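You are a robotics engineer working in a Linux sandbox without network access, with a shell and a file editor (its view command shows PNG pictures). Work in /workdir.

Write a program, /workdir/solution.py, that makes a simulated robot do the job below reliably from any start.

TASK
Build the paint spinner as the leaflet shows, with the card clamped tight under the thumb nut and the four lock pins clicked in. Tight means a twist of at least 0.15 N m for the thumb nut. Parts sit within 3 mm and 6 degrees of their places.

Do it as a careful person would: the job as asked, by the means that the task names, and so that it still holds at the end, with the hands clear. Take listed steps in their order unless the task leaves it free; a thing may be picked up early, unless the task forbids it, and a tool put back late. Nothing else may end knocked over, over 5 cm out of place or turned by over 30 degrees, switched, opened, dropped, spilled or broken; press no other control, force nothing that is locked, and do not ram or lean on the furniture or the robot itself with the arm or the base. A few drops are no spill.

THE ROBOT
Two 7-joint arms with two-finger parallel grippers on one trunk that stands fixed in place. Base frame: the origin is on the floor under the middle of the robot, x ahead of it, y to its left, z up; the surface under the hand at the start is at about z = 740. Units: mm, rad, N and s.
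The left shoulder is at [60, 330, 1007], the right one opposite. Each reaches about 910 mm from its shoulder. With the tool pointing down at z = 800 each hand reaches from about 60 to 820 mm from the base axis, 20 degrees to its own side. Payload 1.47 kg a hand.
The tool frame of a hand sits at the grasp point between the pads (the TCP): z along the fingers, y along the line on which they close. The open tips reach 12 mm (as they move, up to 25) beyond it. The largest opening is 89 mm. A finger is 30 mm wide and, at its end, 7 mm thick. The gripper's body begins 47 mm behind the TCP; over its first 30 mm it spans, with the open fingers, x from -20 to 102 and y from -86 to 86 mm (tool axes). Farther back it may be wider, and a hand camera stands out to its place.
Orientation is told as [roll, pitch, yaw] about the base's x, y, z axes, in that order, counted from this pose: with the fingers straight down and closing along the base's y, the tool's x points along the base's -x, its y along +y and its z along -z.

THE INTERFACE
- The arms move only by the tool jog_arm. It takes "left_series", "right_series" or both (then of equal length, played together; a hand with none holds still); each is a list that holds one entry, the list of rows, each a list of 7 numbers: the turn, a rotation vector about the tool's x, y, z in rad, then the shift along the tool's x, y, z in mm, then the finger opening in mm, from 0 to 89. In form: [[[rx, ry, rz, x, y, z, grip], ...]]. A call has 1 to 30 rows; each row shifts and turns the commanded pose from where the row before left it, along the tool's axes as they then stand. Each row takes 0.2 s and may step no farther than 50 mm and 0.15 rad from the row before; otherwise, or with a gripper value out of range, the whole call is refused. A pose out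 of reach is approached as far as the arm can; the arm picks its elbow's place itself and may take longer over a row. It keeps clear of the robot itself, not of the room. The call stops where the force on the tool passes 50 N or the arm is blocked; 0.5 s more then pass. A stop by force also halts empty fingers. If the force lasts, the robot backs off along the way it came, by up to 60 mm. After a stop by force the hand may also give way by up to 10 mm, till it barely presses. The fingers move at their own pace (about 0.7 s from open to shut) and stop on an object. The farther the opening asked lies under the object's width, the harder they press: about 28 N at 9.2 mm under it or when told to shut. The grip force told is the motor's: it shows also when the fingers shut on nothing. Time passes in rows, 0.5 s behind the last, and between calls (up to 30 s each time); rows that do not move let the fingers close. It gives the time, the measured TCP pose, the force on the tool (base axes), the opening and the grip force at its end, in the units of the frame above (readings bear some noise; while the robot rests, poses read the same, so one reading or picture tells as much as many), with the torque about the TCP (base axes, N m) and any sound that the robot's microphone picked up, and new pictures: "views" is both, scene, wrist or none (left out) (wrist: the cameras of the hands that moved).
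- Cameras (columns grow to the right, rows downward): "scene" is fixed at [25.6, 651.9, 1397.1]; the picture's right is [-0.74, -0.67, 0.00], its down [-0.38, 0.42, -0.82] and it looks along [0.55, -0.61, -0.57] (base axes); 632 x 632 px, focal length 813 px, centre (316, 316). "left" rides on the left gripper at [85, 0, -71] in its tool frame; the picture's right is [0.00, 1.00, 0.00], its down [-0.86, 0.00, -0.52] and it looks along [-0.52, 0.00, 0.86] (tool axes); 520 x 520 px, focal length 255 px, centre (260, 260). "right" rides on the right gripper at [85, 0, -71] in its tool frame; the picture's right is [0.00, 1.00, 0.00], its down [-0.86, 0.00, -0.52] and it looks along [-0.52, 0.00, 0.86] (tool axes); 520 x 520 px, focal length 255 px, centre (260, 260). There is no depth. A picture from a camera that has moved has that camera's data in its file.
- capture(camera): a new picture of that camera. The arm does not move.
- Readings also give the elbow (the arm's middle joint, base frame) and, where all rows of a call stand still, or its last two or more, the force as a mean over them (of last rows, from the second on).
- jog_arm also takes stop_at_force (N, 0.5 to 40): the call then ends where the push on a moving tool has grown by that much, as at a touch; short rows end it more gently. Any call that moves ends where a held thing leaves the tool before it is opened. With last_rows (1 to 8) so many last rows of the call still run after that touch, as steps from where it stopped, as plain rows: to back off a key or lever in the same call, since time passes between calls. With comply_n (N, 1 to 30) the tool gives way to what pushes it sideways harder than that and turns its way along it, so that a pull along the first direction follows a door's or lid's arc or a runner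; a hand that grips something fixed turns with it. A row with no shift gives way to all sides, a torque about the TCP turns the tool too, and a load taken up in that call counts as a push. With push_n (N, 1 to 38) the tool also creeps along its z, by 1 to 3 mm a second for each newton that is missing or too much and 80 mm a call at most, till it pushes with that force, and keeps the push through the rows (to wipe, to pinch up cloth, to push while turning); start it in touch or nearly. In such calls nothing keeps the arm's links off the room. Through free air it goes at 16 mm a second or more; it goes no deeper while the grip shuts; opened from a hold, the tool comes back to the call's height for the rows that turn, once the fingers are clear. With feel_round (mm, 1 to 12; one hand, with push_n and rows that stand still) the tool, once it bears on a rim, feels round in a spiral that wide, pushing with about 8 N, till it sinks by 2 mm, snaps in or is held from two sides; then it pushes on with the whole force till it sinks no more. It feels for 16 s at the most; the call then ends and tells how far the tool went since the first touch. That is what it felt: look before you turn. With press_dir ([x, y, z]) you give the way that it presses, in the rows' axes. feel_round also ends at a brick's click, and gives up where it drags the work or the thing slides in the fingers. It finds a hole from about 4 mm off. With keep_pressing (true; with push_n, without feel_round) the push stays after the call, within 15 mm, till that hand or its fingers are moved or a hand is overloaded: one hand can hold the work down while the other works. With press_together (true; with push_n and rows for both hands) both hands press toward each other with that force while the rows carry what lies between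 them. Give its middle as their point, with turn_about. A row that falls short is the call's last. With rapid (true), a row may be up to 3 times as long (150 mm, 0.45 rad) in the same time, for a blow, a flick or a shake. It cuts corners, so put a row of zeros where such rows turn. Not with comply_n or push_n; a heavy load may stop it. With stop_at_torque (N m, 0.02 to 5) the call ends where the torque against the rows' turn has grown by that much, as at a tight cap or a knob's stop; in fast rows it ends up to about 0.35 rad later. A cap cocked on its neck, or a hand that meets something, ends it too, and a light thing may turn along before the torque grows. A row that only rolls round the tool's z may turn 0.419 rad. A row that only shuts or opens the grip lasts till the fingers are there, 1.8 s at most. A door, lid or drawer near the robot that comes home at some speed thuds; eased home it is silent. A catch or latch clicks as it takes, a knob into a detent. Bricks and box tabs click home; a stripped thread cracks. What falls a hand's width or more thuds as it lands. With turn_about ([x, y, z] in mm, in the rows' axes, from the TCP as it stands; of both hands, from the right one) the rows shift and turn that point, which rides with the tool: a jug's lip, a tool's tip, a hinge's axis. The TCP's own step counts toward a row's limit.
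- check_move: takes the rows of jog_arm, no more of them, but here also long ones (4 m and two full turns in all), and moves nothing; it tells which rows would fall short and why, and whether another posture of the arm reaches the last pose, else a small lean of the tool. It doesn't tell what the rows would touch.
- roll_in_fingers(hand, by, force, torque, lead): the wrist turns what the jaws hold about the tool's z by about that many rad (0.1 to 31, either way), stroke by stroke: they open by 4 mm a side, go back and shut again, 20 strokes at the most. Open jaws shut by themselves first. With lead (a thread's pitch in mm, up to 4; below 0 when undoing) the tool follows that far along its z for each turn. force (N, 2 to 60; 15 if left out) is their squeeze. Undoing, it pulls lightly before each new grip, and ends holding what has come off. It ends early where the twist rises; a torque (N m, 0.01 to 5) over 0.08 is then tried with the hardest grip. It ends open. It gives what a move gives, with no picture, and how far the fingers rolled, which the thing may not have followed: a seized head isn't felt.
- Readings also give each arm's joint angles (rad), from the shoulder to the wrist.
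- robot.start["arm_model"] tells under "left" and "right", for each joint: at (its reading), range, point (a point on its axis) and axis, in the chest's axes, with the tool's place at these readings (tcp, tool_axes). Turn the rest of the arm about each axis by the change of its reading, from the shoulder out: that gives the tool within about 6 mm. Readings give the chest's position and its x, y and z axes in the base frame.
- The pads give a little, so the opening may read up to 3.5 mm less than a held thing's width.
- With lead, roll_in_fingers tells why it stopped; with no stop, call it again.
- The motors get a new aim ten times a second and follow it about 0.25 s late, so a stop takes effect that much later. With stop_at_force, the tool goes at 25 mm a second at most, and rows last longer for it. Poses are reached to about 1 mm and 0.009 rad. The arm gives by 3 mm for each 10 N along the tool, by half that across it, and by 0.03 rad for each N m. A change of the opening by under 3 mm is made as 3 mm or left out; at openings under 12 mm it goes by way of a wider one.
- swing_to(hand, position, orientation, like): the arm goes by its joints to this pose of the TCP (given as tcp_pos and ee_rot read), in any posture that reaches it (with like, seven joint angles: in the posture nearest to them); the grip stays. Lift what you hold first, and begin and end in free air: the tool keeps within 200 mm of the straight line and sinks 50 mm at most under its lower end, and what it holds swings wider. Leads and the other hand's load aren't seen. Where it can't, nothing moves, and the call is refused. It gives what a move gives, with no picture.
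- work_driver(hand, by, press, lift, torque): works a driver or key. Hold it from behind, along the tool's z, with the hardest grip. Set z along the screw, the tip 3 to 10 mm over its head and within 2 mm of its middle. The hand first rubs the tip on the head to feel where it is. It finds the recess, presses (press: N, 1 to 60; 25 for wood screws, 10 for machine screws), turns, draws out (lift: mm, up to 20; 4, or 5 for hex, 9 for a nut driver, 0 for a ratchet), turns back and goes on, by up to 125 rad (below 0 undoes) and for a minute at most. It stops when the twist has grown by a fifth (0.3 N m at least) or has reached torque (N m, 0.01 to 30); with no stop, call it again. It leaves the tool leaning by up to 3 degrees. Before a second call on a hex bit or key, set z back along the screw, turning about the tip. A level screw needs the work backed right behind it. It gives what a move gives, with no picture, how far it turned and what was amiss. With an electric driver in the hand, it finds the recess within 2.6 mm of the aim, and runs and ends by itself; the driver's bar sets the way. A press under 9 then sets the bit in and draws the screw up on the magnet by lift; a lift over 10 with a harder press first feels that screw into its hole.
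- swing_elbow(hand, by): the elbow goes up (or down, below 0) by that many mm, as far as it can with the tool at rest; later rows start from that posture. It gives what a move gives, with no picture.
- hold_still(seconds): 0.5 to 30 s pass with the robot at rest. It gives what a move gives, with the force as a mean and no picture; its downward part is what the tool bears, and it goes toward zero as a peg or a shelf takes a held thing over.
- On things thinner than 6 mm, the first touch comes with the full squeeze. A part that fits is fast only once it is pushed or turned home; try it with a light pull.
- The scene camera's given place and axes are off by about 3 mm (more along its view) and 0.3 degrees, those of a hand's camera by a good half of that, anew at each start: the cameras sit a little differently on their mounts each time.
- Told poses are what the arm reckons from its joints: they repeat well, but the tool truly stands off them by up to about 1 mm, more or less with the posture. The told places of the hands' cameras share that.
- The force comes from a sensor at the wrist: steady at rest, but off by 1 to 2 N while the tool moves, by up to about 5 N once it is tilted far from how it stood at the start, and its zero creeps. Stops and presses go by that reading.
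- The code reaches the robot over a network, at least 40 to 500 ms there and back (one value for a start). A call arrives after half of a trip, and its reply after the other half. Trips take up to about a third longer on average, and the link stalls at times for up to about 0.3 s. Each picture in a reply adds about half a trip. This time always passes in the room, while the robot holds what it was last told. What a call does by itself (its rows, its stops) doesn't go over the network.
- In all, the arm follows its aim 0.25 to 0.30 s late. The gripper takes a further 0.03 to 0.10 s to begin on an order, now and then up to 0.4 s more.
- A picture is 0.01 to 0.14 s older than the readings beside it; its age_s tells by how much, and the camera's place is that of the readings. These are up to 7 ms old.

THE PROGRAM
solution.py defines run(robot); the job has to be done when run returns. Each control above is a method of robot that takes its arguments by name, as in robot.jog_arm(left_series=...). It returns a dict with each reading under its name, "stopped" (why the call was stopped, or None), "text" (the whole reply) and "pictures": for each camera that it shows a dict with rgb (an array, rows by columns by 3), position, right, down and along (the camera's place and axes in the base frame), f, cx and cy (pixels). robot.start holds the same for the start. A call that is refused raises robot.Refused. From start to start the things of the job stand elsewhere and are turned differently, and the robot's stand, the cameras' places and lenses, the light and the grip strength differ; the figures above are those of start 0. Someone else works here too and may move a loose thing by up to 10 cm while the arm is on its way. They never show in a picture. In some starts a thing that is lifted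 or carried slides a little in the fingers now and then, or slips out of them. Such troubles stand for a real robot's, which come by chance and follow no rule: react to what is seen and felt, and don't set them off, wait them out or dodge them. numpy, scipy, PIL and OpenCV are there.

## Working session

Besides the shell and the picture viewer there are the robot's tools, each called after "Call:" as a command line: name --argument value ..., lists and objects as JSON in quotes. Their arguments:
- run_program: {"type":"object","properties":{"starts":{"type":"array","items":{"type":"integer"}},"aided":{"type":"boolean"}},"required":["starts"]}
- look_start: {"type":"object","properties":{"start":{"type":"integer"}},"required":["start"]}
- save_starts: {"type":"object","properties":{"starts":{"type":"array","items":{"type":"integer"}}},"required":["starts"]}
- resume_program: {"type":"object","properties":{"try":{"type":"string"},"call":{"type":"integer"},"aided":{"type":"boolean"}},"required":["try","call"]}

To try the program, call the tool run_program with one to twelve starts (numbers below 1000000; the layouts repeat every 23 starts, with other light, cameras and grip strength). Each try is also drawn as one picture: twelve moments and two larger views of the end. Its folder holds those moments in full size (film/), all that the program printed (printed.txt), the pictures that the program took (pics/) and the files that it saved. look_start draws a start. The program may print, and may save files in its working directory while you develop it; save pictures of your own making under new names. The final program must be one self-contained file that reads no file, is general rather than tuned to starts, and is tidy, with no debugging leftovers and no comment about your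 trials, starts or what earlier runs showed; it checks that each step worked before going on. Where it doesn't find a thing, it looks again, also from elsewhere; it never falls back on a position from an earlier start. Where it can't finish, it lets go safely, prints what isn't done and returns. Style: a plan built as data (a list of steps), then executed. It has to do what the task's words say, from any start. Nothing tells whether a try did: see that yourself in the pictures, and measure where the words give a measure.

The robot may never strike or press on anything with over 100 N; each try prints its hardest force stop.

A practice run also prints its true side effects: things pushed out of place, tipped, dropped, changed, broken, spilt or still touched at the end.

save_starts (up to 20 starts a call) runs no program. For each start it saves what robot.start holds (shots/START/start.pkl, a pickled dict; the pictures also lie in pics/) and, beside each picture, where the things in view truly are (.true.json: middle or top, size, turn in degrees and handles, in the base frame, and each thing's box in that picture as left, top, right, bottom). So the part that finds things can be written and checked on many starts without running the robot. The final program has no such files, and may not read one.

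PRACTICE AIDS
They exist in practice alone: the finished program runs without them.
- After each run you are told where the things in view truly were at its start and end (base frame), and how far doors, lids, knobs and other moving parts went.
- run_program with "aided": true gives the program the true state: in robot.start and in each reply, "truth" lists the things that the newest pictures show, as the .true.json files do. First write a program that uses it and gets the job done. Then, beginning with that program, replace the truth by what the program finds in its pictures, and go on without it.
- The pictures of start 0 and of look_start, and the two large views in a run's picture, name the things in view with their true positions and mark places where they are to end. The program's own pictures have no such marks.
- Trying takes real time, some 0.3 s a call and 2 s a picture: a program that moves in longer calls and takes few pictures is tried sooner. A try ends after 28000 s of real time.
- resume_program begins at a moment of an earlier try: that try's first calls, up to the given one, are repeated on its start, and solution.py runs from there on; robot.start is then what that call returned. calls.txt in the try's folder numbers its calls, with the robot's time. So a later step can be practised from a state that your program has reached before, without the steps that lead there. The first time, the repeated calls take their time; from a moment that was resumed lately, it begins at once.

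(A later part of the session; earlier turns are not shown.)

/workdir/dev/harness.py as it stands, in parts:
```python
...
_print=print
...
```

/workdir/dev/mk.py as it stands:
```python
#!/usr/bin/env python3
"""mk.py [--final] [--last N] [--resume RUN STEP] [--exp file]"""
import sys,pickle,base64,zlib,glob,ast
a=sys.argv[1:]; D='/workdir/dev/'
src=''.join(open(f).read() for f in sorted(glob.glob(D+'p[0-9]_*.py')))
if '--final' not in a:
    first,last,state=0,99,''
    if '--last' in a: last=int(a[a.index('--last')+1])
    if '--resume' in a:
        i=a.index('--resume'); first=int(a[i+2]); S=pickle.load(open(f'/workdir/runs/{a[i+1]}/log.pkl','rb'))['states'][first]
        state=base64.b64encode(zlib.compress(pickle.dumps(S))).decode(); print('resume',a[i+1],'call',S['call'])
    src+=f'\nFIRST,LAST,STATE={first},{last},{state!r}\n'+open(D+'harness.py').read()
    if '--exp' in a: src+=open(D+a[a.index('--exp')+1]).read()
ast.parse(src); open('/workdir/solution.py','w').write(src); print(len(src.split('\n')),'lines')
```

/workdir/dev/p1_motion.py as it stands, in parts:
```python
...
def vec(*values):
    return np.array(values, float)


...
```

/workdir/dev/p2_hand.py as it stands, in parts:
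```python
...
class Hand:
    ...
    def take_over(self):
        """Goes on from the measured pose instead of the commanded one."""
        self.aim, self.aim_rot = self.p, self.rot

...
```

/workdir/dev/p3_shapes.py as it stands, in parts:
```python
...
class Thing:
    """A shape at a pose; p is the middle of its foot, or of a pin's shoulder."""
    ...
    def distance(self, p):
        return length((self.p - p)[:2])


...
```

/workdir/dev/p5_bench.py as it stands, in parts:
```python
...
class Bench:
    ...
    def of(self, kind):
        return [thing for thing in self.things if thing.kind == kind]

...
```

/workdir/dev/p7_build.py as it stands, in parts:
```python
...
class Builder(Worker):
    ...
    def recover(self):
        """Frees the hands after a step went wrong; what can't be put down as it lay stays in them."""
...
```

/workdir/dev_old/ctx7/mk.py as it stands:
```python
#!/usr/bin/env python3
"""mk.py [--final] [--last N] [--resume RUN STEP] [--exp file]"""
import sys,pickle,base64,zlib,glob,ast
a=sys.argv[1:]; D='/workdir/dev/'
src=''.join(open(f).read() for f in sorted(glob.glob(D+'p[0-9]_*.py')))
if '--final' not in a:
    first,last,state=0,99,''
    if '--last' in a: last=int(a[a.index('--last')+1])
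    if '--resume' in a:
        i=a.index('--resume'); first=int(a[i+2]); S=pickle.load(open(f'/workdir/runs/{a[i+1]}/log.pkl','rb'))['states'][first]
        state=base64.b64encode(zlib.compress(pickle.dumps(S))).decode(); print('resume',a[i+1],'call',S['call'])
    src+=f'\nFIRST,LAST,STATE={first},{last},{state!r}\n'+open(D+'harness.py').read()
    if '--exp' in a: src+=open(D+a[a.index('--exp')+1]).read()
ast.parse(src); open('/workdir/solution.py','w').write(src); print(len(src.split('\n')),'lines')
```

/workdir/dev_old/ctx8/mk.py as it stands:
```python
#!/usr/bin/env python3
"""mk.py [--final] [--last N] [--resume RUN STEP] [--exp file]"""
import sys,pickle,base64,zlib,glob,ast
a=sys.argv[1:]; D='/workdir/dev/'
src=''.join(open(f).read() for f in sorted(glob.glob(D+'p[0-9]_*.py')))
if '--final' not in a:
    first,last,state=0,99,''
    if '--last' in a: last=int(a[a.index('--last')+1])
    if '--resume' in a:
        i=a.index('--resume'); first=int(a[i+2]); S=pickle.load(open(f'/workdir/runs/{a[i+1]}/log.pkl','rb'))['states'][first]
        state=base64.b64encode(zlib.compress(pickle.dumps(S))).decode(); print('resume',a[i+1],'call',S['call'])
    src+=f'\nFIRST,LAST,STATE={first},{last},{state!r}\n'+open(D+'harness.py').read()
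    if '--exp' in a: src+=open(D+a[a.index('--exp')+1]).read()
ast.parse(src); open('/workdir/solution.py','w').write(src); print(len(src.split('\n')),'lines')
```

```bash
cd /workdir/dev; cat p2_hand.py
```

```text
# ---------------------------------------------------------------- the robot

WRIST_BEND = 0.4


class Rig:
    """The robot with its newest readings."""

    def __init__(self, robot):
        self.robot, self.reading = robot, dict(robot.start)
        self.hands = [Hand(self, side) for side in SIDES]
        self.snaps = 0

    def call(self, name, **arguments):
        try:
            reply = getattr(self.robot, name)(**arguments)
        except self.robot.Refused as refusal:
            raise Refusal(f"{name} was refused: {refusal}") from refusal
        self.reading.update(reply)
        self.snaps += "snap" in reply["text"]
        if reply.get("stopped"):
            for hand in self.hands:
                hand.take_over()
        return reply

    def move_together(self, stops):
        """Takes both hands a short way to their stops at once; gives the reply."""
        series = {}
        for hand, (p, rot) in stops.items():
            poses = [(hand.aim + (p - hand.aim) * share, rot) for share in (0.25, 0.5, 0.75, 1, 1, 1)]
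            series[hand.side + "_series"] = [hand.rows_for(poses)]
        for hand, stop in stops.items():
            hand.aim, hand.aim_rot = stop
        return self.call("jog_arm", **series)


class Hand:
    """One arm with its gripper and camera; load is what it holds, in the tool frame."""

    def __init__(self, rig, side):
        self.rig, self.side = rig, side
        self.outward = 1.0 if side == "left" else -1.0
        start = rig.reading
        self.chain = Chain(start["arm_model"][side], np.array(start["chest position"]),
                           start["chest axes"])
        self.mount = (np.array(start["pictures"][side]["position"]) - self.p) @ self.rot
        self.grip, self.load, self.load_width = WIDE_OPEN, None, 0.0
        self.take_over()

    def read(self, name):
        return np.array(self.rig.reading[f"{self.side}_{name}"], float)

    @property
    def other(self):
        return self.rig.hands[1 - SIDES.index(self.side)]

    @property
    def p(self):
        return self.read("tcp_pos")

    @property
    def rot(self):
        return Rotation.from_euler("xyz", self.read("ee_rot")).as_matrix() @ FINGERS_DOWN

    @property
    def joints(self):
        return self.read("joint angles")

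    @property
    def opening(self):
        return float(self.read("grip_width"))

    @property
    def twisted(self):
        """Whether the arm has drifted far from its elbow-up posture."""
        return abs(self.joints[2]) > 1.1 or abs(self.joints[4]) > 1.5

    @property
    def has_lost_load(self):
        return self.load is not None and self.opening < self.load_width - 3.0

    def is_at(self, p, rot, within=4.0):
        return length(self.p - p) < within and angle_between(self.rot, rot) < within / 100

    def take_over(self):
        """Goes on from the measured pose instead of the commanded one."""
        self.aim, self.aim_rot = self.p, self.rot

    def hold(self, thing):
        self.load = thing.at((thing.p - self.p) @ self.rot, self.rot.T @ thing.rot)

    def held(self):
        return self.load.at(self.p + self.rot @ self.load.p, self.rot @ self.load.rot)

    def pose_for(self, goal):
        """The pose that puts the load where the goal is."""
        rot = goal.rot @ self.load.rot.T
        return goal.p - rot @ self.load.p, rot

    def route(self, stops, pace=35.0):
        """Poses for rows through the stops, rolling the way round that the last joint allows."""
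        poses, start, q = [], (self.aim, self.aim_rot), self.joints
        for stop in stops:
            best = None
            for long_way in (False, True):
                leg = poses_between(start, stop, pace, long_way)
                end, over = q, 0.0
                for pose in leg[::-3][::-1]:
                    end = self.chain.solve(end, *pose, rounds=5)[0]
                    over = max(over, abs(end[6]) - self.chain.high[6])
                if best is None or over < best[0]:
                    best = over, leg, end
                if over < 0.02 or angle_between(start[1], stop[1]) < 0.2:
                    break
            poses += best[1]
            start, q = stop, best[2]
        return poses

    def strays(self, q):
        """Whether the arm hangs low or sticks out to the side at these joint angles."""
        elbow, wrist = self.chain.forward(q)[2][3:5]
        return (self.outward * elbow[1] > max(430, self.outward * wrist[1] - 20)
                or elbow[2] < TABLE + 340 or wrist[2] < TABLE + 110)

    def easy_rows(self, poses):
        """How many of the poses the arm will run through with its elbow up and its wrist bent."""
        q = self.joints
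        for count, pose in enumerate(poses):
            q = self.chain.solve(q, *pose, rounds=5)[0]
            if self.strays(q) or abs(q[5]) < WRIST_BEND:
                return count
        return len(poses)

    def follow(self, poses):
        """Runs through poses in free air, raising the elbow wherever it strays."""
        while poses:
            count = max(2, self.easy_rows(poses))
            stopped = self.play(poses[:count])
            if stopped:
                raise Trouble(f"the {self.side} hand was stopped: {stopped}")
            poses = poses[count:]
            if self.strays(self.joints):
                self.rig.call("swing_elbow", hand=self.side, by=300)

    def rows_for(self, poses):
        rows, p0, rot0 = [], self.aim, self.aim_rot
        for p1, rot1 in poses:
            rows.append([float(v) for v in (*rotvec_of(rot0.T @ rot1), *((p1 - p0) @ rot0), self.grip)])
            p0, rot0 = p1, rot1
        return rows

    def jog(self, rows, **options):
        return self.rig.call("jog_arm", **{self.side + "_series": [rows]}, **options)

    def play(self, poses, **options):
        """Runs through the poses; tells why it stopped, if it did."""
        while poses:
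            poses = poses_between((self.aim, self.aim_rot), poses[0], 45.0) + poses[1:]
            part, poses = poses[:30], poses[30:]
            stopped = self.jog(self.rows_for(part), **options)["stopped"]
            if stopped:
                return stopped
            self.aim, self.aim_rot = part[-1]
            if not self.is_at(*part[-1], within=9) or {"push_n", "comply_n"} & {*options}:
                self.take_over()
        return None

    def move(self, p, rot=None, pace=35.0, **options):
        stop = (np.array(p, float), self.aim_rot if rot is None else rot)
        return self.play(self.route([stop], pace), **options)

    def shift(self, step, pace=20.0, **options):
        return self.move(self.aim + step, pace=pace, **options)

    def roll(self, angle, sink=0.0, **options):
        """Turns about the tool's axis and moves along it."""
        count = max(1, math.ceil(abs(angle) / 0.3))
        return self.play([(self.aim + self.aim_rot[:, 2] * sink * t, self.aim_rot @ spin(angle * t))
                          for t in np.arange(1, count + 1) / count], **options)

    def settle(self, p, rot, within=0.6):
        """Brings the measured pose onto the wanted one, making up for the arm's lasting error."""
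        for _ in range(4):
            miss, twist = p - self.p, rotvec_of(rot @ self.rot.T)
            if length(miss[:2]) < within and abs(miss[2]) < 2 * within and length(twist) < 0.007:
                return
            share = 1.0 if length(miss) > 2 else 0.6
            if self.move(self.aim + share * miss, turn(twist) @ self.aim_rot, pace=12.0):
                break
        if not self.is_at(p, rot):
            raise Trouble(f"the {self.side} hand can't reach its pose")

    def press(self, force):
        """Pushes straight down and keeps pushing."""
        self.play([(self.aim, self.aim_rot)] * 10, push_n=force, keep_pressing=True,
                  press_dir=(-UP @ self.aim_rot).tolist())

    def swing(self, p, rot):
        """Goes to a pose by the joints, into the elbow-up posture."""
        angles = Rotation.from_matrix(rot @ FINGERS_DOWN).as_euler("xyz")
        self.rig.call("swing_to", hand=self.side, position=p.tolist(), orientation=angles.tolist(),
                      like=self.chain.posture(p, rot)[0].tolist())
        self.take_over()

        self.grip = float(opening)
        self.jog([[0.0] * 6 + [self.grip]])
        return self.opening

    def rest(self, seconds=0.5):
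        """Waits; gives the mean force on the tool."""
        self.rig.call("hold_still", seconds=seconds)
        return self.read("force")

    def picture(self):
        self.rest()
        picture = self.rig.call("capture", camera=self.side)["pictures"][self.side]
        return picture, np.array([picture[name] for name in ("right", "down", "along")], float)

    def look(self):
        picture, axes = self.picture()
        view = View(picture, self.p + self.rot @ self.mount, axes)
        view.hidden[435:] = True
        return view.behind([gripper_at(self.p, self.rot, self.opening, own=True)], grow=3)

    def align_camera(self, poses):
        """Finds where the camera truly sits from where it sees the open fingertips."""
        views = []
        for pose in poses:
            self.move(*pose)
            picture, axes = self.picture()
            views.append(View(picture, self.mount, axes @ self.rot))
            views[-1].hidden[372:] = True
        tips = Thing("fingertips", np.zeros(3), shape=Shape("dark", fingertips(self.opening)))
        tips = fit(views, tips, (2, 2, 2, 0, 0, 0), (12, 6, 3, 2))
        if tips.quality < 0.3:
            raise Trouble(f"the {self.side} camera doesn't show its fingertips")
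        self.mount = self.mount - tips.p


class Push:
    """A hand that is to bear straight down on the spot right under it.

    Under load the arm gives way upward and away from its shoulder; the aims make up for both.
    """

    def __init__(self, hand):
        self.hand, self.zero = hand, hand.rest()
        self.spot, self.rot = hand.p, hand.rot

    @property
    def force(self):
        return self.hand.read("force") - self.zero

    def slide_to(self, spot):
        """Goes over to another spot, barely touching, as far as that is easy."""
        self.spot = spot
        for _ in range(4):
            if length((self.hand.p - spot)[:2]) < 0.6 or length(self.force[:2]) > 5:
                return
            self.hand.shift(level_part(spot - self.hand.p) + 0.4 * max(0.0, self.force[2] - 1.5) * UP)

    def aim_for(self, wanted):
        """The next aim on the way to a push of that many newtons."""
        hand, force = self.hand, self.force
        more = np.clip(wanted - force[2], -8, 4)
        drift = level_part(hand.p - self.spot - 0.3 * force)
        give = 0.55 * UP + 0.2 * unit(level_part(hand.p - hand.chain.shoulder)) * (force[2] > 1.5)
        righting = turn(0.7 * rotvec_of(self.rot @ hand.rot.T))
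        return hand.aim - 0.7 * drift - more * give, righting @ hand.aim_rot
```

```bash
cd /workdir/dev; cat > x_stand.py <<'E'

def experiment(b):
    for h in b.hands: h.take_over()
    b.hands[0].grip=18.0
    _N[0]=479
    b.bench.handled={'pin'}
    old=min(b.bench.of('pin'),key=lambda t:t.distance(vec(472,261,0))); b.bench.things.remove(old)
    b.bench.things.append(Thing('standing pin',vec(496.3,46,740)))
    b.recover()
    for t in b.bench.things: _print(t.kind,t.p,round(t.quality,2))
E
python3 mk.py --resume 047_start43 11 --last 5 --exp x_stand.py
```

```text
resume 047_start43 call 459
2263 lines
```

Call:
resume_program --try "047_start43" --call 479 --aided true

```text
start 43: the program ran to its end; ended at 768 s after 28 calls; force stops 0; side effects: none; picture: runs/048_start43/film.png
truly, at the start (base frame, mm): spinner base middle [704.0, 15.0, 768.0], turned 105.0 degrees; drip tub middle [690.0, 347.0, 755.0], turned -84.0 degrees; thrust bearing middle [489.0, 37.0, 745.0], turned -167.0 degrees; spinner platter middle [506.0, 154.0, 757.0], turned 68.0 degrees; spin card middle [601.0, -161.0, 759.0], turned -98.0 degrees; splash collar middle [771.0, -277.0, 759.0], turned 35.0 degrees; thumb nut middle [737.0, -131.0, 747.0], turned 1.0 degrees; lock pin middle [474.0, 261.0, 747.0], turned 172.0 degrees; lock pin middle [548.0, -317.0, 747.0], turned 6.0 degrees; lock pin middle [802.0, -103.0, 747.0], turned -141.0 degrees; lock pin middle [482.0, -246.0, 747.0], turned 29.0 degrees; platter rest middle [557.0, 176.0, 749.0], turned -90.0 degrees; pin holder middle [555.0, 0.0, 748.0], turned -90.0 degrees; card rest middle [601.0, -161.0, 749.0], turned -98.0 degrees
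truly, at the end (base frame, mm): spinner base middle [639.0, -1.0, 768.0], turned 89.0 degrees; drip tub middle [639.0, -1.0, 777.0], turned -91.0 degrees; spinner platter middle [639.0, -1.0, 801.0], turned 34.0 degrees; spin card middle [639.0, 0.0, 802.0], turned -108.0 degrees; splash collar middle [640.0, -2.0, 806.0], turned 89.0 degrees; thumb nut middle [639.0, -1.0, 810.0], turned -7.0 degrees; lock pin middle [562.0, 304.0, 747.0], turned 84.0 degrees; lock pin middle [548.0, -317.0, 747.0], turned 6.0 degrees; lock pin middle [802.0, -103.0, 747.0], turned -141.0 degrees; lock pin middle [697.0, 55.0, 797.0], turned -47.0 degrees; platter rest middle [557.0, 176.0, 749.0], turned -90.0 degrees; card rest middle [600.0, -164.0, 749.0], turned -96.0 degrees; pin holder middle [555.0, 0.0, 748.0], turned -90.0 degrees
[459] The paint spinner is built.
leaflet [947.61  53.31 740.  ] 0.82
card rest [ 601.39 -160.84  740.  ] 0.0
pin holder [555.85   0.14 740.  ] 0.92
platter rest [556.6  175.74 740.  ] 0.89
pin [ 548.86 -316.96  746.6 ] 0.88
pin [ 800.86 -102.04  746.6 ] 0.91
pin [563.33 303.96 746.6 ] 0.82
calls 507 time 767.5
```

```bash
cd /workdir; cut -c1-200 runs/048_start43/trace.txt
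```

```text
!! The paint spinner is built.
   480 734s l take>travel>follow p[485.   35.4 821.4] w14.9 F[ 0.4 -0.1 -0.2] T[ 0.01  0.04 -0.02] q[-0.   0.3  0.6  2.2 -0.4  0.4  1.7] 
   481 735s l take>travel>follow p[481.4  40.4 821.8] w14.9 F[ 0.   0.1 -0.8] T[-0.03 -0.04 -0.02] q[-0.   0.3  0.6  2.3 -0.6  0.3  1.6] 
   482 736s l take>travel>follow p[479.4  45.3 822.6] w14.9 F[0.5 0.  0. ] T[-0.01  0.04 -0.04] q[-0.   0.2  0.5  2.4 -0.8  0.2  1.5] 
   483 737s l take>travel>follow p[476.5  50.8 823.3] w14.9 F[ 0.6  0.2 -0.2] T[-0.04  0.04 -0.05] q[ 0.2  0.2  0.3  2.4 -1.2  0.   1.7] 
   484 738s l take>travel>follow p[473.   54.2 823.7] w14.9 F[ 0.1  0.1 -0.5] T[-0.04 -0.05 -0.03] q[ 0.2  0.2  0.2  2.3 -2.  -0.   2.2] 
   485 739s l take>travel>follow p[469.7  58.1 823.8] w14.9 F[-0.4 -0.1 -0.4] T[-0.03 -0.09 -0.02] q[ 0.1  0.2  0.4  2.3 -2.5  0.1  2.5] 
   486 740s l take>travel>follow p[468.3  62.4 810.1] w14.9 F[ 0.   0.3 -0.6] T[-0.08 -0.07 -0.05] q[-0.   0.3  0.5  2.3 -2.7  0.2  2.6] 
  look #0 call 488 left q[-0.    0.26  0.52  2.33 -2.68  0.18  2.59]
     fit measure standing pin p[496.53  46.42 740.  ] moved [0.23 0.42 0.  ] turned 0.0 tilt 0.0 q0.85
     fit measure standing pin p[496.53  46.42 740.  ] moved [-0.12 -0.16  0.  ] turned 0.0 tilt 0.0 q0.85
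     fit lies_otherwise pin p[498.46  51.13 746.6 ] moved [-0.77 -0.03  0.  ] turned 9.6 tilt 0.0 q0.53 err [ 2.2  3.5 -4.4] tilt180 dyaw 104.6
   489 743s l recover>take>settle p[469.1  61.4 810.2] w14.9 F[ 0.   0.2 -0.6] T[-0.07 -0.08 -0.04] q[ 0.   0.3  0.5  2.3 -2.7  0.2  2.6] 
   490 745s l experiment>recover>take p[491.   50.4 781.8] w14.9 F[ 0.1  0.  -0.6] T[-0.05 -0.06 -0.02] q[ 0.   0.4  0.5  2.2 -2.7  0.2  2.5] 
   491 746s l recover>take>settle p[491.9  49.2 782. ] w14.9 F[ 0.1  0.3 -0.6] T[-0.07 -0.06 -0.05] q[ 0.   0.4  0.5  2.2 -2.6  0.2  2.5] 
   492 747s l recover>take>set_grip p[491.8  49.  782.3] w5.6 F[ 0.1  0.2 -0.8] T[-0.08 -0.07 -0.05] q[ 0.   0.4  0.5  2.2 -2.6  0.2  2.5] 
  look #1 call 494 left q[ 0.04  0.41  0.47  2.24 -2.64  0.23  2.49]
     fit note_load standing pin p[496.47  46.32 740.  ] moved [0. 0. 0.] turned 0.0 tilt 0.0 q0.00
   495 749s l recover>take>shift p[491.   49.8 804.3] w5.6 F[ 0.   0.2 -0.8] T[-0.07 -0.08 -0.04] q[ 0.   0.3  0.5  2.2 -2.6  0.2  2.5] 
   496 751s l travel>swing_over>follow p[491.1  49.2 813.5] w5.6 F[-0.1  0.1 -0.6] T[-0.06 -0.08 -0.04] q[ 0.   0.3  0.5  2.2 -2.6  0.2  2.4] 
   497 752s l travel>swing_over>follow p[491.7  49.3 847.9] w5.6 F[ 0.6 -0.2 -0.6] T[-0.02 -0.02 -0.03] q[ 0.1  0.2  0.4  2.2 -2.5  0.1  2.4] 
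   498 753s l travel>swing_over>follow p[490.3  49.5 916.2] w5.6 F[-0.2  0.2 -0.8] T[-0.07 -0.12 -0.03] q[ 0.3  0.   0.1  2.4 -1.6 -0.1  1.5] 
   499 754s l travel>swing_over>follow p[490.8  50.2 950.8] w5.6 F[ 0.2  0.  -0.4] T[-0.03 -0.04 -0.04] q[ 0.5 -0.1 -0.   2.5 -0.7 -0.   0.7] 
   500 757s l travel>swing_over>swing p[580.4 312.3 949.7] w5.6 F[ 0.  -0.6  0.6] T[ 0.09 -0.03 -0.03] q[ 0.   0.5 -0.   1.3  0.   1.7  0. ] 
   501 760s l lay_down>travel>follow p[583.9 312.1 777.8] w5.6 F[-0.2 -0.7  0.6] T[ 0.11 -0.05 -0.05] q[ 0.   0.7 -0.   1.5  0.   1.3  0. ] 
   502 761s l recover>lay_down>shift p[583.4 311.9 771.4] w5.6 F[-0.2 -0.5  0.5] T[ 0.08 -0.06 -0.03] q[ 0.   0.7 -0.   1.6  0.   1.2  0. ] 
   503 762s l lay_down>let_go>set_grip p[583.4 311.9 771.5] w16.1 F[-0.3 -0.4  0.6] T[ 0.07 -0.06 -0.02] q[ 0.   0.7 -0.   1.6  0.   1.2  0. ] 
   504 764s l lay_down>let_go>shift p[598.3 311.4 808.2] w16.1 F[-0.8 -0.5 -0.2] T[ 0.08 -0.08 -0.04] q[ 0.   0.7 -0.   1.4  0.   1.4  0. ] 
   505 766s l look_over>travel>follow p[527.6 311.2 949.9] w16.1 F[ 0.4 -0.1 -0.3] T[-0.01  0.03 -0.02] q[ 0.  -0.2 -0.   2.4 -0.   0.6  0.1] 
  look #2 call 507 left q[ 0.05 -0.2  -0.01  2.43 -0.02  0.56  0.06]
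```

```bash
cd /workdir/runs; sed -n 700,850p 047_start43/trace.txt | cut -c1-170 | awk 'NR<32 || NR%3==0'
```

```text
   536 817s l touch_lug>travel>follow p[578.7  66.  861.2] w22.0 F[ 0.2 -0.2  0.1] T[ 0.03  0.03 -0.01] q[ 0.3  0.5  0.2  1.7 -0.1  1.   2.6] 
  look #78 call 538 left q[ 0.31  0.49  0.18  1.7  -0.1   0.97  2.58]
     fit follow_spinner collar p[638.93  -0.56 787.  ] moved [-1.04  0.08  0.  ] turned 0.2 tilt 0.0 q0.75 err [-1.1  1.4  0.4] tilt0 dyaw 0.4
   539 819s l stand_pin>touch_lug>set_grip p[578.6  66.  861.1] w0.0 F[ 0.2 -0.3  0.1] T[ 0.04  0.03 -0.01] q[ 0.3  0.5  0.2  1.7 -0.1  1.   2.6] 
   540 821s l stand_pin>touch_lug>settle p[578.6  64.3 823.8] w0.0 F[ 0.2 -0.4 -0.1] T[ 0.05  0.03 -0.01] q[ 0.3  0.5  0.2  1.7 -0.1  0.9  2.6] 
   542 824s l stand_pin>touch_lug>shift p[578.7  64.5 820.1] w0.0 F[ 0.  -0.4  0.3] T[ 0.07  0.02 -0.01] q[ 0.3  0.5  0.2  1.7 -0.1  0.9  2.6] stopped in row 9 (left hand
  look #79 call 544 right q[ 0.45  0.94 -0.11  0.89  0.09  1.31  1.16]
     fit <genexpr> pin p[696.8  -58.71 850.8 ] moved [ 0.02  0.02 -0.32] turned 0.0 tilt 90.1 q1.00 err [ 0.8 -0.7  1.5] tilt1 dyaw -160.2
     fit <genexpr> pin p[696.8  -58.71 850.77] moved [0.02 0.02 2.64] turned 0.0 tilt 90.1 q1.00 err [ 0.8 -0.7  1.4] tilt1 dyaw -160.2
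     fit <genexpr> pin p[696.79 -58.72 845.12] moved [0. 0. 0.] turned 0.0 tilt 90.1 q0.00 err [ 0.8 -0.7 -4.2] tilt1 dyaw -160.2
     fit <genexpr> pin p[696.8  -58.72 842.12] moved [0. 0. 0.] turned 0.0 tilt 90.1 q0.00 err [ 0.8 -0.7 -7.2] tilt1 dyaw -160.2
     fit follow_spinner collar p[640.05  -1.95 787.  ] moved [ 1.12 -1.4   0.  ] turned 0.1 tilt 0.0 q0.75 err [0.  0.  0.4] tilt0 dyaw 0.3
   545 827s r _run_module_as_main>lock>stand_pin p[701.2 -64.3 845. ] w13.6 F[-0.6  0.6  0. ] T[-0.09 -0.08  0.01] q[ 0.4  1.  -0.1  1.   0.1  1.2  1.2] 
  look #80 call 547 right q[ 0.45  0.95 -0.11  0.97  0.09  1.22  1.16]
     fit <genexpr> pin p[696.01 -59.91 816.82] moved [ 0.02  0.02 -0.2 ] turned 0.0 tilt 90.1 q1.00 err [ 1.  -0.9  1.5] tilt1 dyaw -160.2
     fit <genexpr> pin p[696.01 -59.91 816.78] moved [0.02 0.02 2.76] turned 0.0 tilt 90.1 q1.00 err [ 1.  -0.9  1.4] tilt1 dyaw -160.2
     fit <genexpr> pin p[695.99 -59.92 811.02] moved [0. 0. 0.] turned 0.0 tilt 90.1 q0.00 err [ 1.  -0.9 -4.3] tilt1 dyaw -160.2
     fit <genexpr> pin p[696.   -59.92 808.02] moved [0. 0. 0.] turned 0.0 tilt 90.1 q0.00 err [ 1.  -0.9 -7.3] tilt1 dyaw -160.2
     fit follow_spinner collar p[640.02  -2.12 787.  ] moved [-0.03 -0.17  0.  ] turned 0.0 tilt 0.0 q0.77 err [ 0.  -0.1  0.4] tilt0 dyaw 0.3
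     fit mismatch tub p[639.07  -1.05 762.  ] moved [-0.95  1.07  0.  ] turned 0.4 tilt 0.0 q0.41 err [ 0.1 -0.1  0. ] tilt0 dyaw -0.1
   548 829s r lock>stand_pin>settle p[701.3 -64.3 835.9] w13.6 F[-0.6  0.3  0. ] T[-0.05 -0.07  0.  ] q[ 0.4  1.  -0.1  1.   0.1  1.2  1.2] 
   549 830s r lock>stand_pin>settle p[700.4 -64.7 835.8] w13.6 F[-0.5  0.   0.3] T[-0.02 -0.05  0.  ] q[ 0.4  1.  -0.1  1.   0.1  1.2  1.1] 
   551 833s l stand_pin>bear_down>move_together p[578.9  64.3 820. ] w0.0 F[-1.2  0.6  4. ] T[ 0.02  0.06 -0.02] q[ 0.3  0.5  0.2  1.7 -0.1  0.9  2.6] 
   551 833s r stand_pin>bear_down>move_together p[700.7 -64.3 835.3] w13.6 F[0.  0.8 1.3] T[-0.09  0.02  0.01] q[ 0.4  1.  -0.1  1.   0.1  1.2  1.1] 
   552 835s l stand_pin>bear_down>move_together p[578.6  64.  820.1] w0.0 F[1.1 0.7 2.6] T[ 0.07 -0.02 -0.01] q[ 0.3  0.5  0.2  1.7 -0.1  0.9  2.6] 
   552 835s r stand_pin>bear_down>move_together p[701.2 -64.4 834.9] w13.6 F[-0.5  0.3  3.3] T[-0.1   0.03  0.01] q[ 0.4  1.  -0.1  1.   0.1  1.2  1.1] 
   553 837s l stand_pin>bear_down>move_together p[577.9  64.1 819.9] w0.0 F[0.1 0.3 4.5] T[ 0.04  0.03 -0.02] q[ 0.3  0.5  0.2  1.7 -0.1  0.9  2.6] 
   553 837s r stand_pin>bear_down>move_together p[701.1 -64.5 834.9] w13.6 F[0.3 1.1 4.5] T[-0.08  0.    0.  ] q[ 0.4  1.  -0.1  1.   0.1  1.2  1.1] 
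   554 838s l stand_pin>bear_down>move_together p[578.   64.2 819.9] w0.0 F[-1.   0.1  4.6] T[ 0.01  0.04 -0.03] q[ 0.3  0.5  0.2  1.7 -0.1  0.9  2.6] 
   554 838s r stand_pin>bear_down>move_together p[700.9 -64.6 834.8] w13.6 F[1.7 1.  6.1] T[-0.06 -0.06  0.  ] q[ 0.4  0.9 -0.1  1.   0.1  1.2  1.1] 
   555 840s l stand_pin>bear_down>move_together p[578.   64.4 820. ] w0.0 F[ 0.7 -1.4  4. ] T[ 0.01  0.02 -0.03] q[ 0.3  0.5  0.2  1.7 -0.1  0.9  2.6] 
   556 842s l stand_pin>bear_down>move_together p[578.1  64.5 819.9] w0.0 F[-1.  -0.2  7.2] T[ 0.    0.03 -0.05] q[ 0.3  0.5  0.2  1.7 -0.1  0.9  2.6] 
   557 844s r stand_pin>bear_down>move_together p[700.6 -64.8 834.4] w13.6 F[ 1.6  1.4 13.3] T[ 0.   -0.01 -0.02] q[ 0.4  0.9 -0.1  1.   0.1  1.2  1.1] 
   559 848s l stand_pin>bear_down>move_together p[578.2  64.6 820. ] w0.0 F[-1.2  0.9 10. ] T[ 0.02  0.09 -0.05] q[ 0.3  0.5  0.2  1.7 -0.1  0.9  2.6] 
   560 850s r stand_pin>ease_off>move_together p[700.5 -64.7 834.8] w13.6 F[-0.5  0.6  1.9] T[-0.07 -0.05  0.01] q[ 0.4  1.  -0.1  1.   0.1  1.2  1.2] 
   563 852s r stand_pin>slide_to>shift p[699.9 -64.1 835. ] w13.6 F[ 1.6 -1.5  2.2] T[-0.17 -0.14  0.  ] q[ 0.5  0.9 -0.1  1.   0.1  1.2  1.2] 
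   565 856s l stand_pin>bear_down>move_together p[578.4  63.7 820.1] w0.0 F[-0.6 -1.4  3.3] T[-0.02  0.05 -0.02] q[ 0.3  0.5  0.2  1.7 -0.1  0.9  2.6] 
   566 858s r stand_pin>bear_down>move_together p[700.  -64.3 834.7] w13.6 F[ 1.6 -0.8  8.2] T[-0.13 -0.1   0.  ] q[ 0.4  1.  -0.1  1.   0.1  1.2  1.1] 
   568 861s l stand_pin>bear_down>move_together p[578.4  64.1 820.1] w0.0 F[ 1.5 -2.6  6.2] T[-0.02  0.   -0.02] q[ 0.3  0.5  0.2  1.7 -0.1  0.9  2.6] 
   569 863s r stand_pin>bear_down>move_together p[700.1 -64.7 834.3] w13.6 F[ 1.4 -0.6 15.7] T[-0.09  0.01  0.  ] q[ 0.4  0.9 -0.1  1.   0.1  1.2  1.1] 
   571 867s l stand_pin>ease_off>move_together p[578.5  64.1 820.1] w0.0 F[-0.3 -0.3  2.8] T[ 0.03  0.05 -0.03] q[ 0.3  0.5  0.2  1.7 -0.1  0.9  2.6] 
   573 868s r stand_pin>slide_to>shift p[699.1 -65.  834.9] w13.6 F[3.3 1.1 2.3] T[-0.07 -0.17 -0.03] q[ 0.5  0.9 -0.1  1.   0.1  1.2  1.2] 
   575 872s l stand_pin>bear_down>move_together p[579.1  64.  820.2] w0.0 F[ 1.5 -1.5  4.2] T[-0.01 -0.01 -0.03] q[ 0.3  0.5  0.2  1.7 -0.1  0.9  2.6] 
   576 874s r stand_pin>bear_down>move_together p[699.  -65.7 834.4] w13.6 F[ 1.4 -0.5  9.8] T[-0.1  -0.06  0.  ] q[ 0.4  0.9 -0.1  1.   0.1  1.2  1.1] 
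   578 878s l stand_pin>bear_down>move_together p[578.9  64.2 820.2] w0.0 F[ 1.1 -0.1  8.2] T[ 0.04  0.07 -0.02] q[ 0.3  0.5  0.2  1.7 -0.1  0.9  2.6] 
   579 879s r stand_pin>bear_down>move_together p[698.6 -65.7 834.2] w13.6 F[ 1.8 -1.  17.3] T[ 0.   -0.03  0.  ] q[ 0.4  0.9 -0.1  1.   0.1  1.2  1.2] 
   581 882s r stand_pin>slide_to>shift p[698.8 -65.4 834.5] w13.6 F[-1.9 -0.8  5. ] T[-0.14  0.06  0.02] q[ 0.4  1.  -0.1  1.   0.1  1.2  1.2] 
   584 884s r stand_pin>slide_to>shift p[700.9 -64.7 834.7] w13.6 F[-2.8  2.3  1.4] T[-0.01  0.03  0.  ] q[ 0.4  1.  -0.1  1.   0.1  1.2  1.1] 
   586 888s l stand_pin>bear_down>move_together p[578.3  64.1 820.1] w0.0 F[ 1.1 -1.9  3.9] T[ 0.    0.04 -0.01] q[ 0.3  0.5  0.2  1.7 -0.1  0.9  2.6] 
   587 890s r stand_pin>bear_down>move_together p[700.7 -64.6 834.6] w13.6 F[-1.7  3.   6.6] T[-0.01  0.    0.  ] q[ 0.5  1.  -0.1  1.   0.1  1.2  1.2] 
   589 894s l stand_pin>bear_down>move_together p[578.5  64.1 820.1] w0.0 F[-0.3 -0.6  6.7] T[-0.05  0.07 -0.04] q[ 0.3  0.5  0.2  1.7 -0.1  0.9  2.6] 
   590 896s r stand_pin>bear_down>move_together p[700.8 -64.8 834.1] w13.6 F[-0.4  2.5 12.4] T[ 0.03  0.04 -0.01] q[ 0.4  1.  -0.1  1.   0.1  1.2  1.2] 
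   592 899s l stand_pin>ease_off>move_together p[578.4  64.3 820.1] w0.0 F[ 1.2 -0.4  3. ] T[-0.01  0.04  0.  ] q[ 0.3  0.5  0.2  1.7 -0.1  0.9  2.6] 
   594 901s r stand_pin>slide_to>shift p[701.3 -63.8 834.6] w13.6 F[-1.2 -2.3  3.4] T[-0.24 -0.05  0.02] q[ 0.5  1.  -0.1  1.   0.1  1.2  1.2] 
   597 904s l stand_pin>bear_down>move_together p[577.8  64.1 820. ] w0.0 F[ 0.1 -0.7  3.2] T[0.01 0.04 0.01] q[ 0.3  0.5  0.2  1.7 -0.1  0.9  2.6] 
   598 906s r stand_pin>bear_down>move_together p[701.3 -63.7 834.7] w13.6 F[ 1.2 -2.4  5.9] T[-0.23 -0.06  0.01] q[ 0.4  1.  -0.1  1.   0.1  1.2  1.1] 
   600 910s l stand_pin>bear_down>move_together p[578.2  64.1 820.1] w0.0 F[-2.4 -0.1  6.4] T[-0.01  0.1  -0.06] q[ 0.3  0.5  0.2  1.7 -0.1  0.9  2.6] 
   601 912s r stand_pin>bear_down>move_together p[701.3 -63.6 834.5] w13.6 F[ 1.1 -1.6 11.5] T[-0.2  -0.05  0.01] q[ 0.4  1.  -0.1  1.   0.1  1.2  1.2] 
   603 916s l stand_pin>bear_down>move_together p[578.4  64.5 820. ] w0.0 F[-1.9  0.   9.8] T[ 0.04  0.09 -0.02] q[ 0.3  0.6  0.2  1.7 -0.1  0.9  2.6] 
   604 917s r stand_pin>ease_off>move_together p[701.7 -63.4 834.4] w13.6 F[-0.2  0.1  4.1] T[-0.15 -0.05  0.  ] q[ 0.4  1.  -0.1  1.   0.1  1.2  1.1] 
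   607 920s r stand_pin>slide_to>shift p[699.1 -64.4 835. ] w13.6 F[ 4.2 -2.1  1.6] T[-0.26 -0.27  0.  ] q[ 0.5  0.9 -0.1  1.   0.1  1.2  1.2] 
   609 924s l stand_pin>bear_down>move_together p[577.8  64.7 820. ] w0.0 F[-2.1  1.1  6. ] T[0.12 0.14 0.  ] q[ 0.3  0.5  0.2  1.7 -0.1  0.9  2.6] 
   610 925s r stand_pin>bear_down>move_together p[699.3 -63.5 834.5] w13.6 F[ 2.8 -3.4  9.5] T[-0.22 -0.12  0.01] q[ 0.5  0.9 -0.1  1.   0.1  1.2  1.2] 
   612 929s l stand_pin>bear_down>move_together p[578.   64.7 820.1] w0.0 F[-1.   1.4  7.4] T[0.04 0.05 0.01] q[ 0.3  0.5  0.2  1.7 -0.1  0.9  2.6] 
   613 931s r stand_pin>bear_down>move_together p[699.4 -63.5 834.1] w13.6 F[ 1.9 -2.4 15.9] T[-0.14 -0.09  0.01] q[ 0.4  1.  -0.1  1.   0.1  1.2  1.1] 
   615 934s l lock>stand_pin>shift p[576.2  63.8 858.4] w0.0 F[ 0.1 -0.1 -0.1] T[ 0.02  0.02 -0.01] q[ 0.3  0.5  0.2  1.7 -0.1  0.9  2.6] 
   617 937s r stand_pin>travel>follow p[701.1 -65.1 878.6] w13.6 F[-0.5  0.7  0.3] T[-0.12 -0.07  0.  ] q[ 0.4  0.9 -0.1  0.9  0.1  1.3  1.2] 
   620 939s l stand_pin>touch_lug>set_grip p[576.6  63.7 858.6] w0.0 F[ 0.2 -0.3  0.3] T[ 0.04  0.03 -0.01] q[ 0.3  0.5  0.2  1.7 -0.1  0.9  2.6] 
   624 945s l stand_pin>touch_lug>shift p[578.5  65.5 819.9] w0.0 F[ 0.1 -0.2  0.6] T[0.05 0.05 0.  ] q[ 0.4  0.5  0.1  1.7 -0.1  0.9  2.6] stopped in row 11 (left hand):
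     fit <genexpr> pin p[696.46 -60.41 850.31] moved [0.02 0.02 2.28] turned 0.0 tilt 89.8 q1.00 err [ 0.5 -0.4  1. ] tilt2 dyaw 29.0
     fit follow_spinner collar p[639.42  -1.4  787.  ] moved [ 1.48 -1.48  0.  ] turned 0.0 tilt 0.0 q0.74 err [ 0.4 -0.4  0.4] tilt0 dyaw -0.1
```

```bash
cd /workdir/runs; for r in 047_start*; do echo -n "$r: "; grep -c snap $r/trace.txt | tr '\n' ' '; grep snap $r/trace.txt | sed -E 's/^ +([0-9]+) .* (l|r) ([a-z_>]+) p\[ *([-0-9.]+) +([-0-9.]+) +([-0-9.]+) *\].*F\[([^]]*)\].*/\1\2 z\6/' | tr '\n' ' '; echo; done; cat ../dev/t_pin2.py | head -40
```

```text
047_start24: 6 449l z831.7 449r z819.7 537l z820.3 537r z822.4 634l z831.9 634r z831.2 
047_start30: 8 406l z831.3 406r z820.3 469l z819.7 469r z825.1 540l z824.5 540r z832.8 630l z832.2 630r z824.7 
047_start39: 8 421l z832.1 421r z820.6 482l z820. 482r z824.4 577l z831.7 577r z832.6 640l z832.1 640r z823.5 
047_start41: 8 463l z832.1 463r z820.4 543l z820.4 543r z831.8 623l z831.8 623r z831.9 682l z832.2 682r z825.7 
047_start43: 6 456l z831.6 456r z820.5 668l z820.1 668r z832.3 746l z824.4 746r z832.2 
047_start44: 8 468l z832. 468r z820.2 546l z820.1 546r z831.9 628l z832.1 628r z832.1 706l z832.2 706r z824.3 
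047_start48: 8 401l z832.4 401r z820.6 487l z820.3 487r z832.2 551l z823.5 551r z832.6 664l z832.2 664r z832.1 
047_start51: 8 377l z824.6 377r z820.6 471l z819.9 471r z832.8 532l z824.6 532r z832.8 606l z832. 606r z825.2 
047_start55: 8 401l z825.3 401r z819.9 496l z820.5 496r z831.8 578l z832.3 578r z832. 660l z832.6 660r z823.5 
047_start57: 6 412l z832.5 412r z820. 497l z820.3 497r z831.8 582l z832. 582r z831.8 
047_start60: 8 467l z831.8 467r z820.9 529l z819.9 529r z824.4 603l z824. 603r z832.9 695l z831.7 695r z832.6 
047_start61: 8 433l z823.4 433r z819.9 534l z820.2 534r z831.4 609l z831.7 609r z831.7 709l z831.6 709r z831.6 
import sys,re,glob
import numpy as np
for f in sorted(glob.glob('/workdir/runs/'+sys.argv[1]+'/trace.txt')):
    out=None
    for l in open(f):
        if l.startswith('== STEP'): lug=''.join(w[0] for w in l.split()[-5:-3]); side=l.split()[-4][0]
        m=re.match(r'\s+(\d+) \d+s ([lr]) (\S+) p\[([^\]]*)\] w\S+ F\[([^\]]*)\]',l)
        if m and m[2]==side and 'stand_pin>' in m[3] and ('bear_down' in m[3] or 'slide_to' in m[3] or 'let_go>set' in m[3]):
            z=float(m[4].split()[2]); F=float(m[5].split()[2])
            if out is None: out=[]; z0=None
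            if 'slide_to' in m[3]: out.append('>')
            elif 'let_go' in m[3]: out.append('go %.1f'%(z-z0 if z0 else 0))
            else:
                if z0 is None and F>2.5: z0=z; out.append('%.1f:'%z); last=0
                if z0 is not None and (abs(z-z0-last)>0.5 or 'snap' in l): out.append('%.1f@%d%s'%(z-z0,F,'*' if 'snap' in l else '')); last=z-z0
        if out is not None and (l.startswith('== end') or l.startswith('!!')):
            print(f.split('/')[-2][1:].replace('start',''),lug,' '.join(out)[:130],'FAIL' if l.startswith('!!') else ''); out=None
```

```bash
cd /workdir/dev; python3 t_pin2.py '047_start*'
```

```text
47_24 fl 831.9: -0.7@6 -3.0@8 -3.7@14 -4.3@16 go -4.6 
47_24 fr 831.2: -1.3@6 -2.3@6 -3.2@9 -4.0@14 -4.6@18 -8.8@15* go -8.7 
47_24 nl 831.9: -1.2@7 -3.0@8 -3.8@14 -4.4@19 go -4.9 
47_30 fl 831.3: -1.2@11 -2.9@11 -3.5@15 -4.3@20 go -5.4 
47_30 fr 833.2: -3.0@8 -4.0@13 -4.8@15 -8.1@12* go -9.5 
47_30 nl 832.4: -1.0@7 -2.4@6 -3.2@10 -3.9@15 -7.9@11* go -8.5 
47_30 nr 831.1: -0.9@3 -1.8@5 -2.6@8 -3.7@11 -6.0@10 go -6.5 
47_39 fl 833.2: -0.9@5 -1.6@7 -3.2@9 -4.1@15 -5.1@20 go -6.2 
47_39 fr 833.2: -0.6@13 -4.5@10 -8.8@12* go -11.0 
47_39 nl 833.3: -0.6@6 -1.4@8 -3.0@12 -3.9@16 -4.8@22 go -5.9 
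47_39 nr 832.2: -0.9@4 -2.7@5 -3.4@8 -4.4@12 -8.7@9* go -9.9 
47_41 fl 833.9: -0.6@5 -1.4@7 -3.1@10 -4.0@15 go -6.3 
47_41 fr 832.6: -0.7@7 -1.5@9 -2.9@11 -3.7@17 go -5.0 
47_41 nl 833.8: -1.5@7 -3.1@7 -3.8@13 -4.4@18 go -5.2 
47_41 nr 832.0: -1.2@4 -2.2@7 -3.2@10 -6.3@10* go -7.6 
47_43 fl 832.4: -0.6@9 -2.3@11 -3.3@16 -3.9@17 -4.8@20 go -6.3 
47_43 fr 834.9: -0.7@15 > > > 0.0@3 -0.6@15 > > > > > > > > > > > > > 0.0@4 -0.7@14 FAIL
47_43 fr 834.2: -1.2@9 -2.8@11 -3.6@17 go -3.9 
47_43 nl 831.8: -0.9@6 -2.0@7 -3.3@12 -4.2@16 -7.4@14* go -8.4 
47_44 fl 832.5: -2.8@11 -3.8@14 -4.6@19 go -3.6 
47_44 fr 834.1: -0.6@12 -3.7@13 -4.4@20 go -5.1 
47_44 nl 831.4: -1.2@7 -2.6@9 -3.3@12 -4.2@18 go -5.4 
47_44 nr 832.3: -0.7@4 -2.7@6 -3.3@8 -4.2@11 -8.0@11* go -8.1 
47_48 fl 833.6: -0.7@6 -2.7@7 -3.4@13 -4.3@18 go -6.2 
47_48 fr 832.1: -0.8@6 -2.6@8 -3.3@14 -3.9@18 go -4.4 
47_48 nl 831.7: -0.8@5 -2.3@5 -3.1@9 -3.9@13 -4.6@16 -8.2@12* go -9.4 
47_48 nr 832.9: -0.9@6 -2.6@9 -3.6@14 -4.6@19 go -5.0 
47_51 fl 832.4: -1.9@5 -3.5@9 -7.8@9* go -7.9 
47_51 fr 832.9: -1.0@5 -3.0@8 -3.9@13 -4.5@16 go -4.9 
47_51 nl 833.2: -1.4@6 -2.7@7 -3.6@10 -4.2@16 -4.9@18 -8.6@15* go -8.7 
47_51 nr 835.2: -2.0@3 -2.8@5 -4.9@7 -5.5@9 -6.8@15 -10.0@13* go -11.1 
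47_55 fl 833.0: -0.9@5 -2.2@6 -3.0@11 -3.9@14 -7.7@12* go -8.8 
47_55 fr 830.2: -0.9@5 -2.6@8 -3.4@12 go -2.9 
47_55 nl 833.3: -1.2@7 -2.9@10 -3.8@15 -4.7@21 go -5.4 
47_55 nr 832.0: -0.9@5 -2.6@5 -3.8@12 -4.9@17 -8.5@12* go -9.3 
47_57 fl 832.8: -0.7@13 > > -3.3@8 -4.2@13 -5.1@17 go -7.0 
47_57 fr 833.0: -1.1@7 -2.9@11 -3.9@17 go -6.4 
47_57 nl 833.1: -1.4@8 -2.4@9 -3.4@14 -4.2@20 go -5.4 
47_60 fl 832.6: -0.6@11 > > > > -1.2@17 > > > -0.5@5 -1.2@15 > > > > -0.4@4 > > > > -1.0@13 > > > -2.2@7 -3.8@11 -4.7@17 go -5.3 
47_60 fr 832.8: -2.1@5 -2.9@8 -3.8@12 -4.4@14 -8.4@12* go -8.3 
47_60 nl 832.2: -1.0@5 -2.5@6 -3.5@10 -4.5@15 -8.2@12* go -8.9 
47_60 nr 833.7: -1.0@6 -2.3@8 -3.3@12 -4.1@17 go -5.6 
47_61 fl 832.1: -0.6@13 > > > > 0.4@2 -0.4@10 > -1.8@0 -2.8@4 -3.4@6 -4.4@9 -5.2@12 -8.7@11* go -9.6 
47_61 fr 833.3: -0.6@5 -1.7@9 -2.9@9 -3.8@17 -4.5@21 go -5.1 
47_61 nl 831.5: -0.6@5 -1.3@7 -2.6@8 -3.2@11 -4.0@15 -4.8@19 go -5.5 
47_61 nr 833.2: -0.9@4 -1.6@6 -3.1@6 -4.0@12 -4.9@17 go -6.4 
```

```bash
cd /workdir/dev; python3 mk.py
```

```text
2253 lines
```

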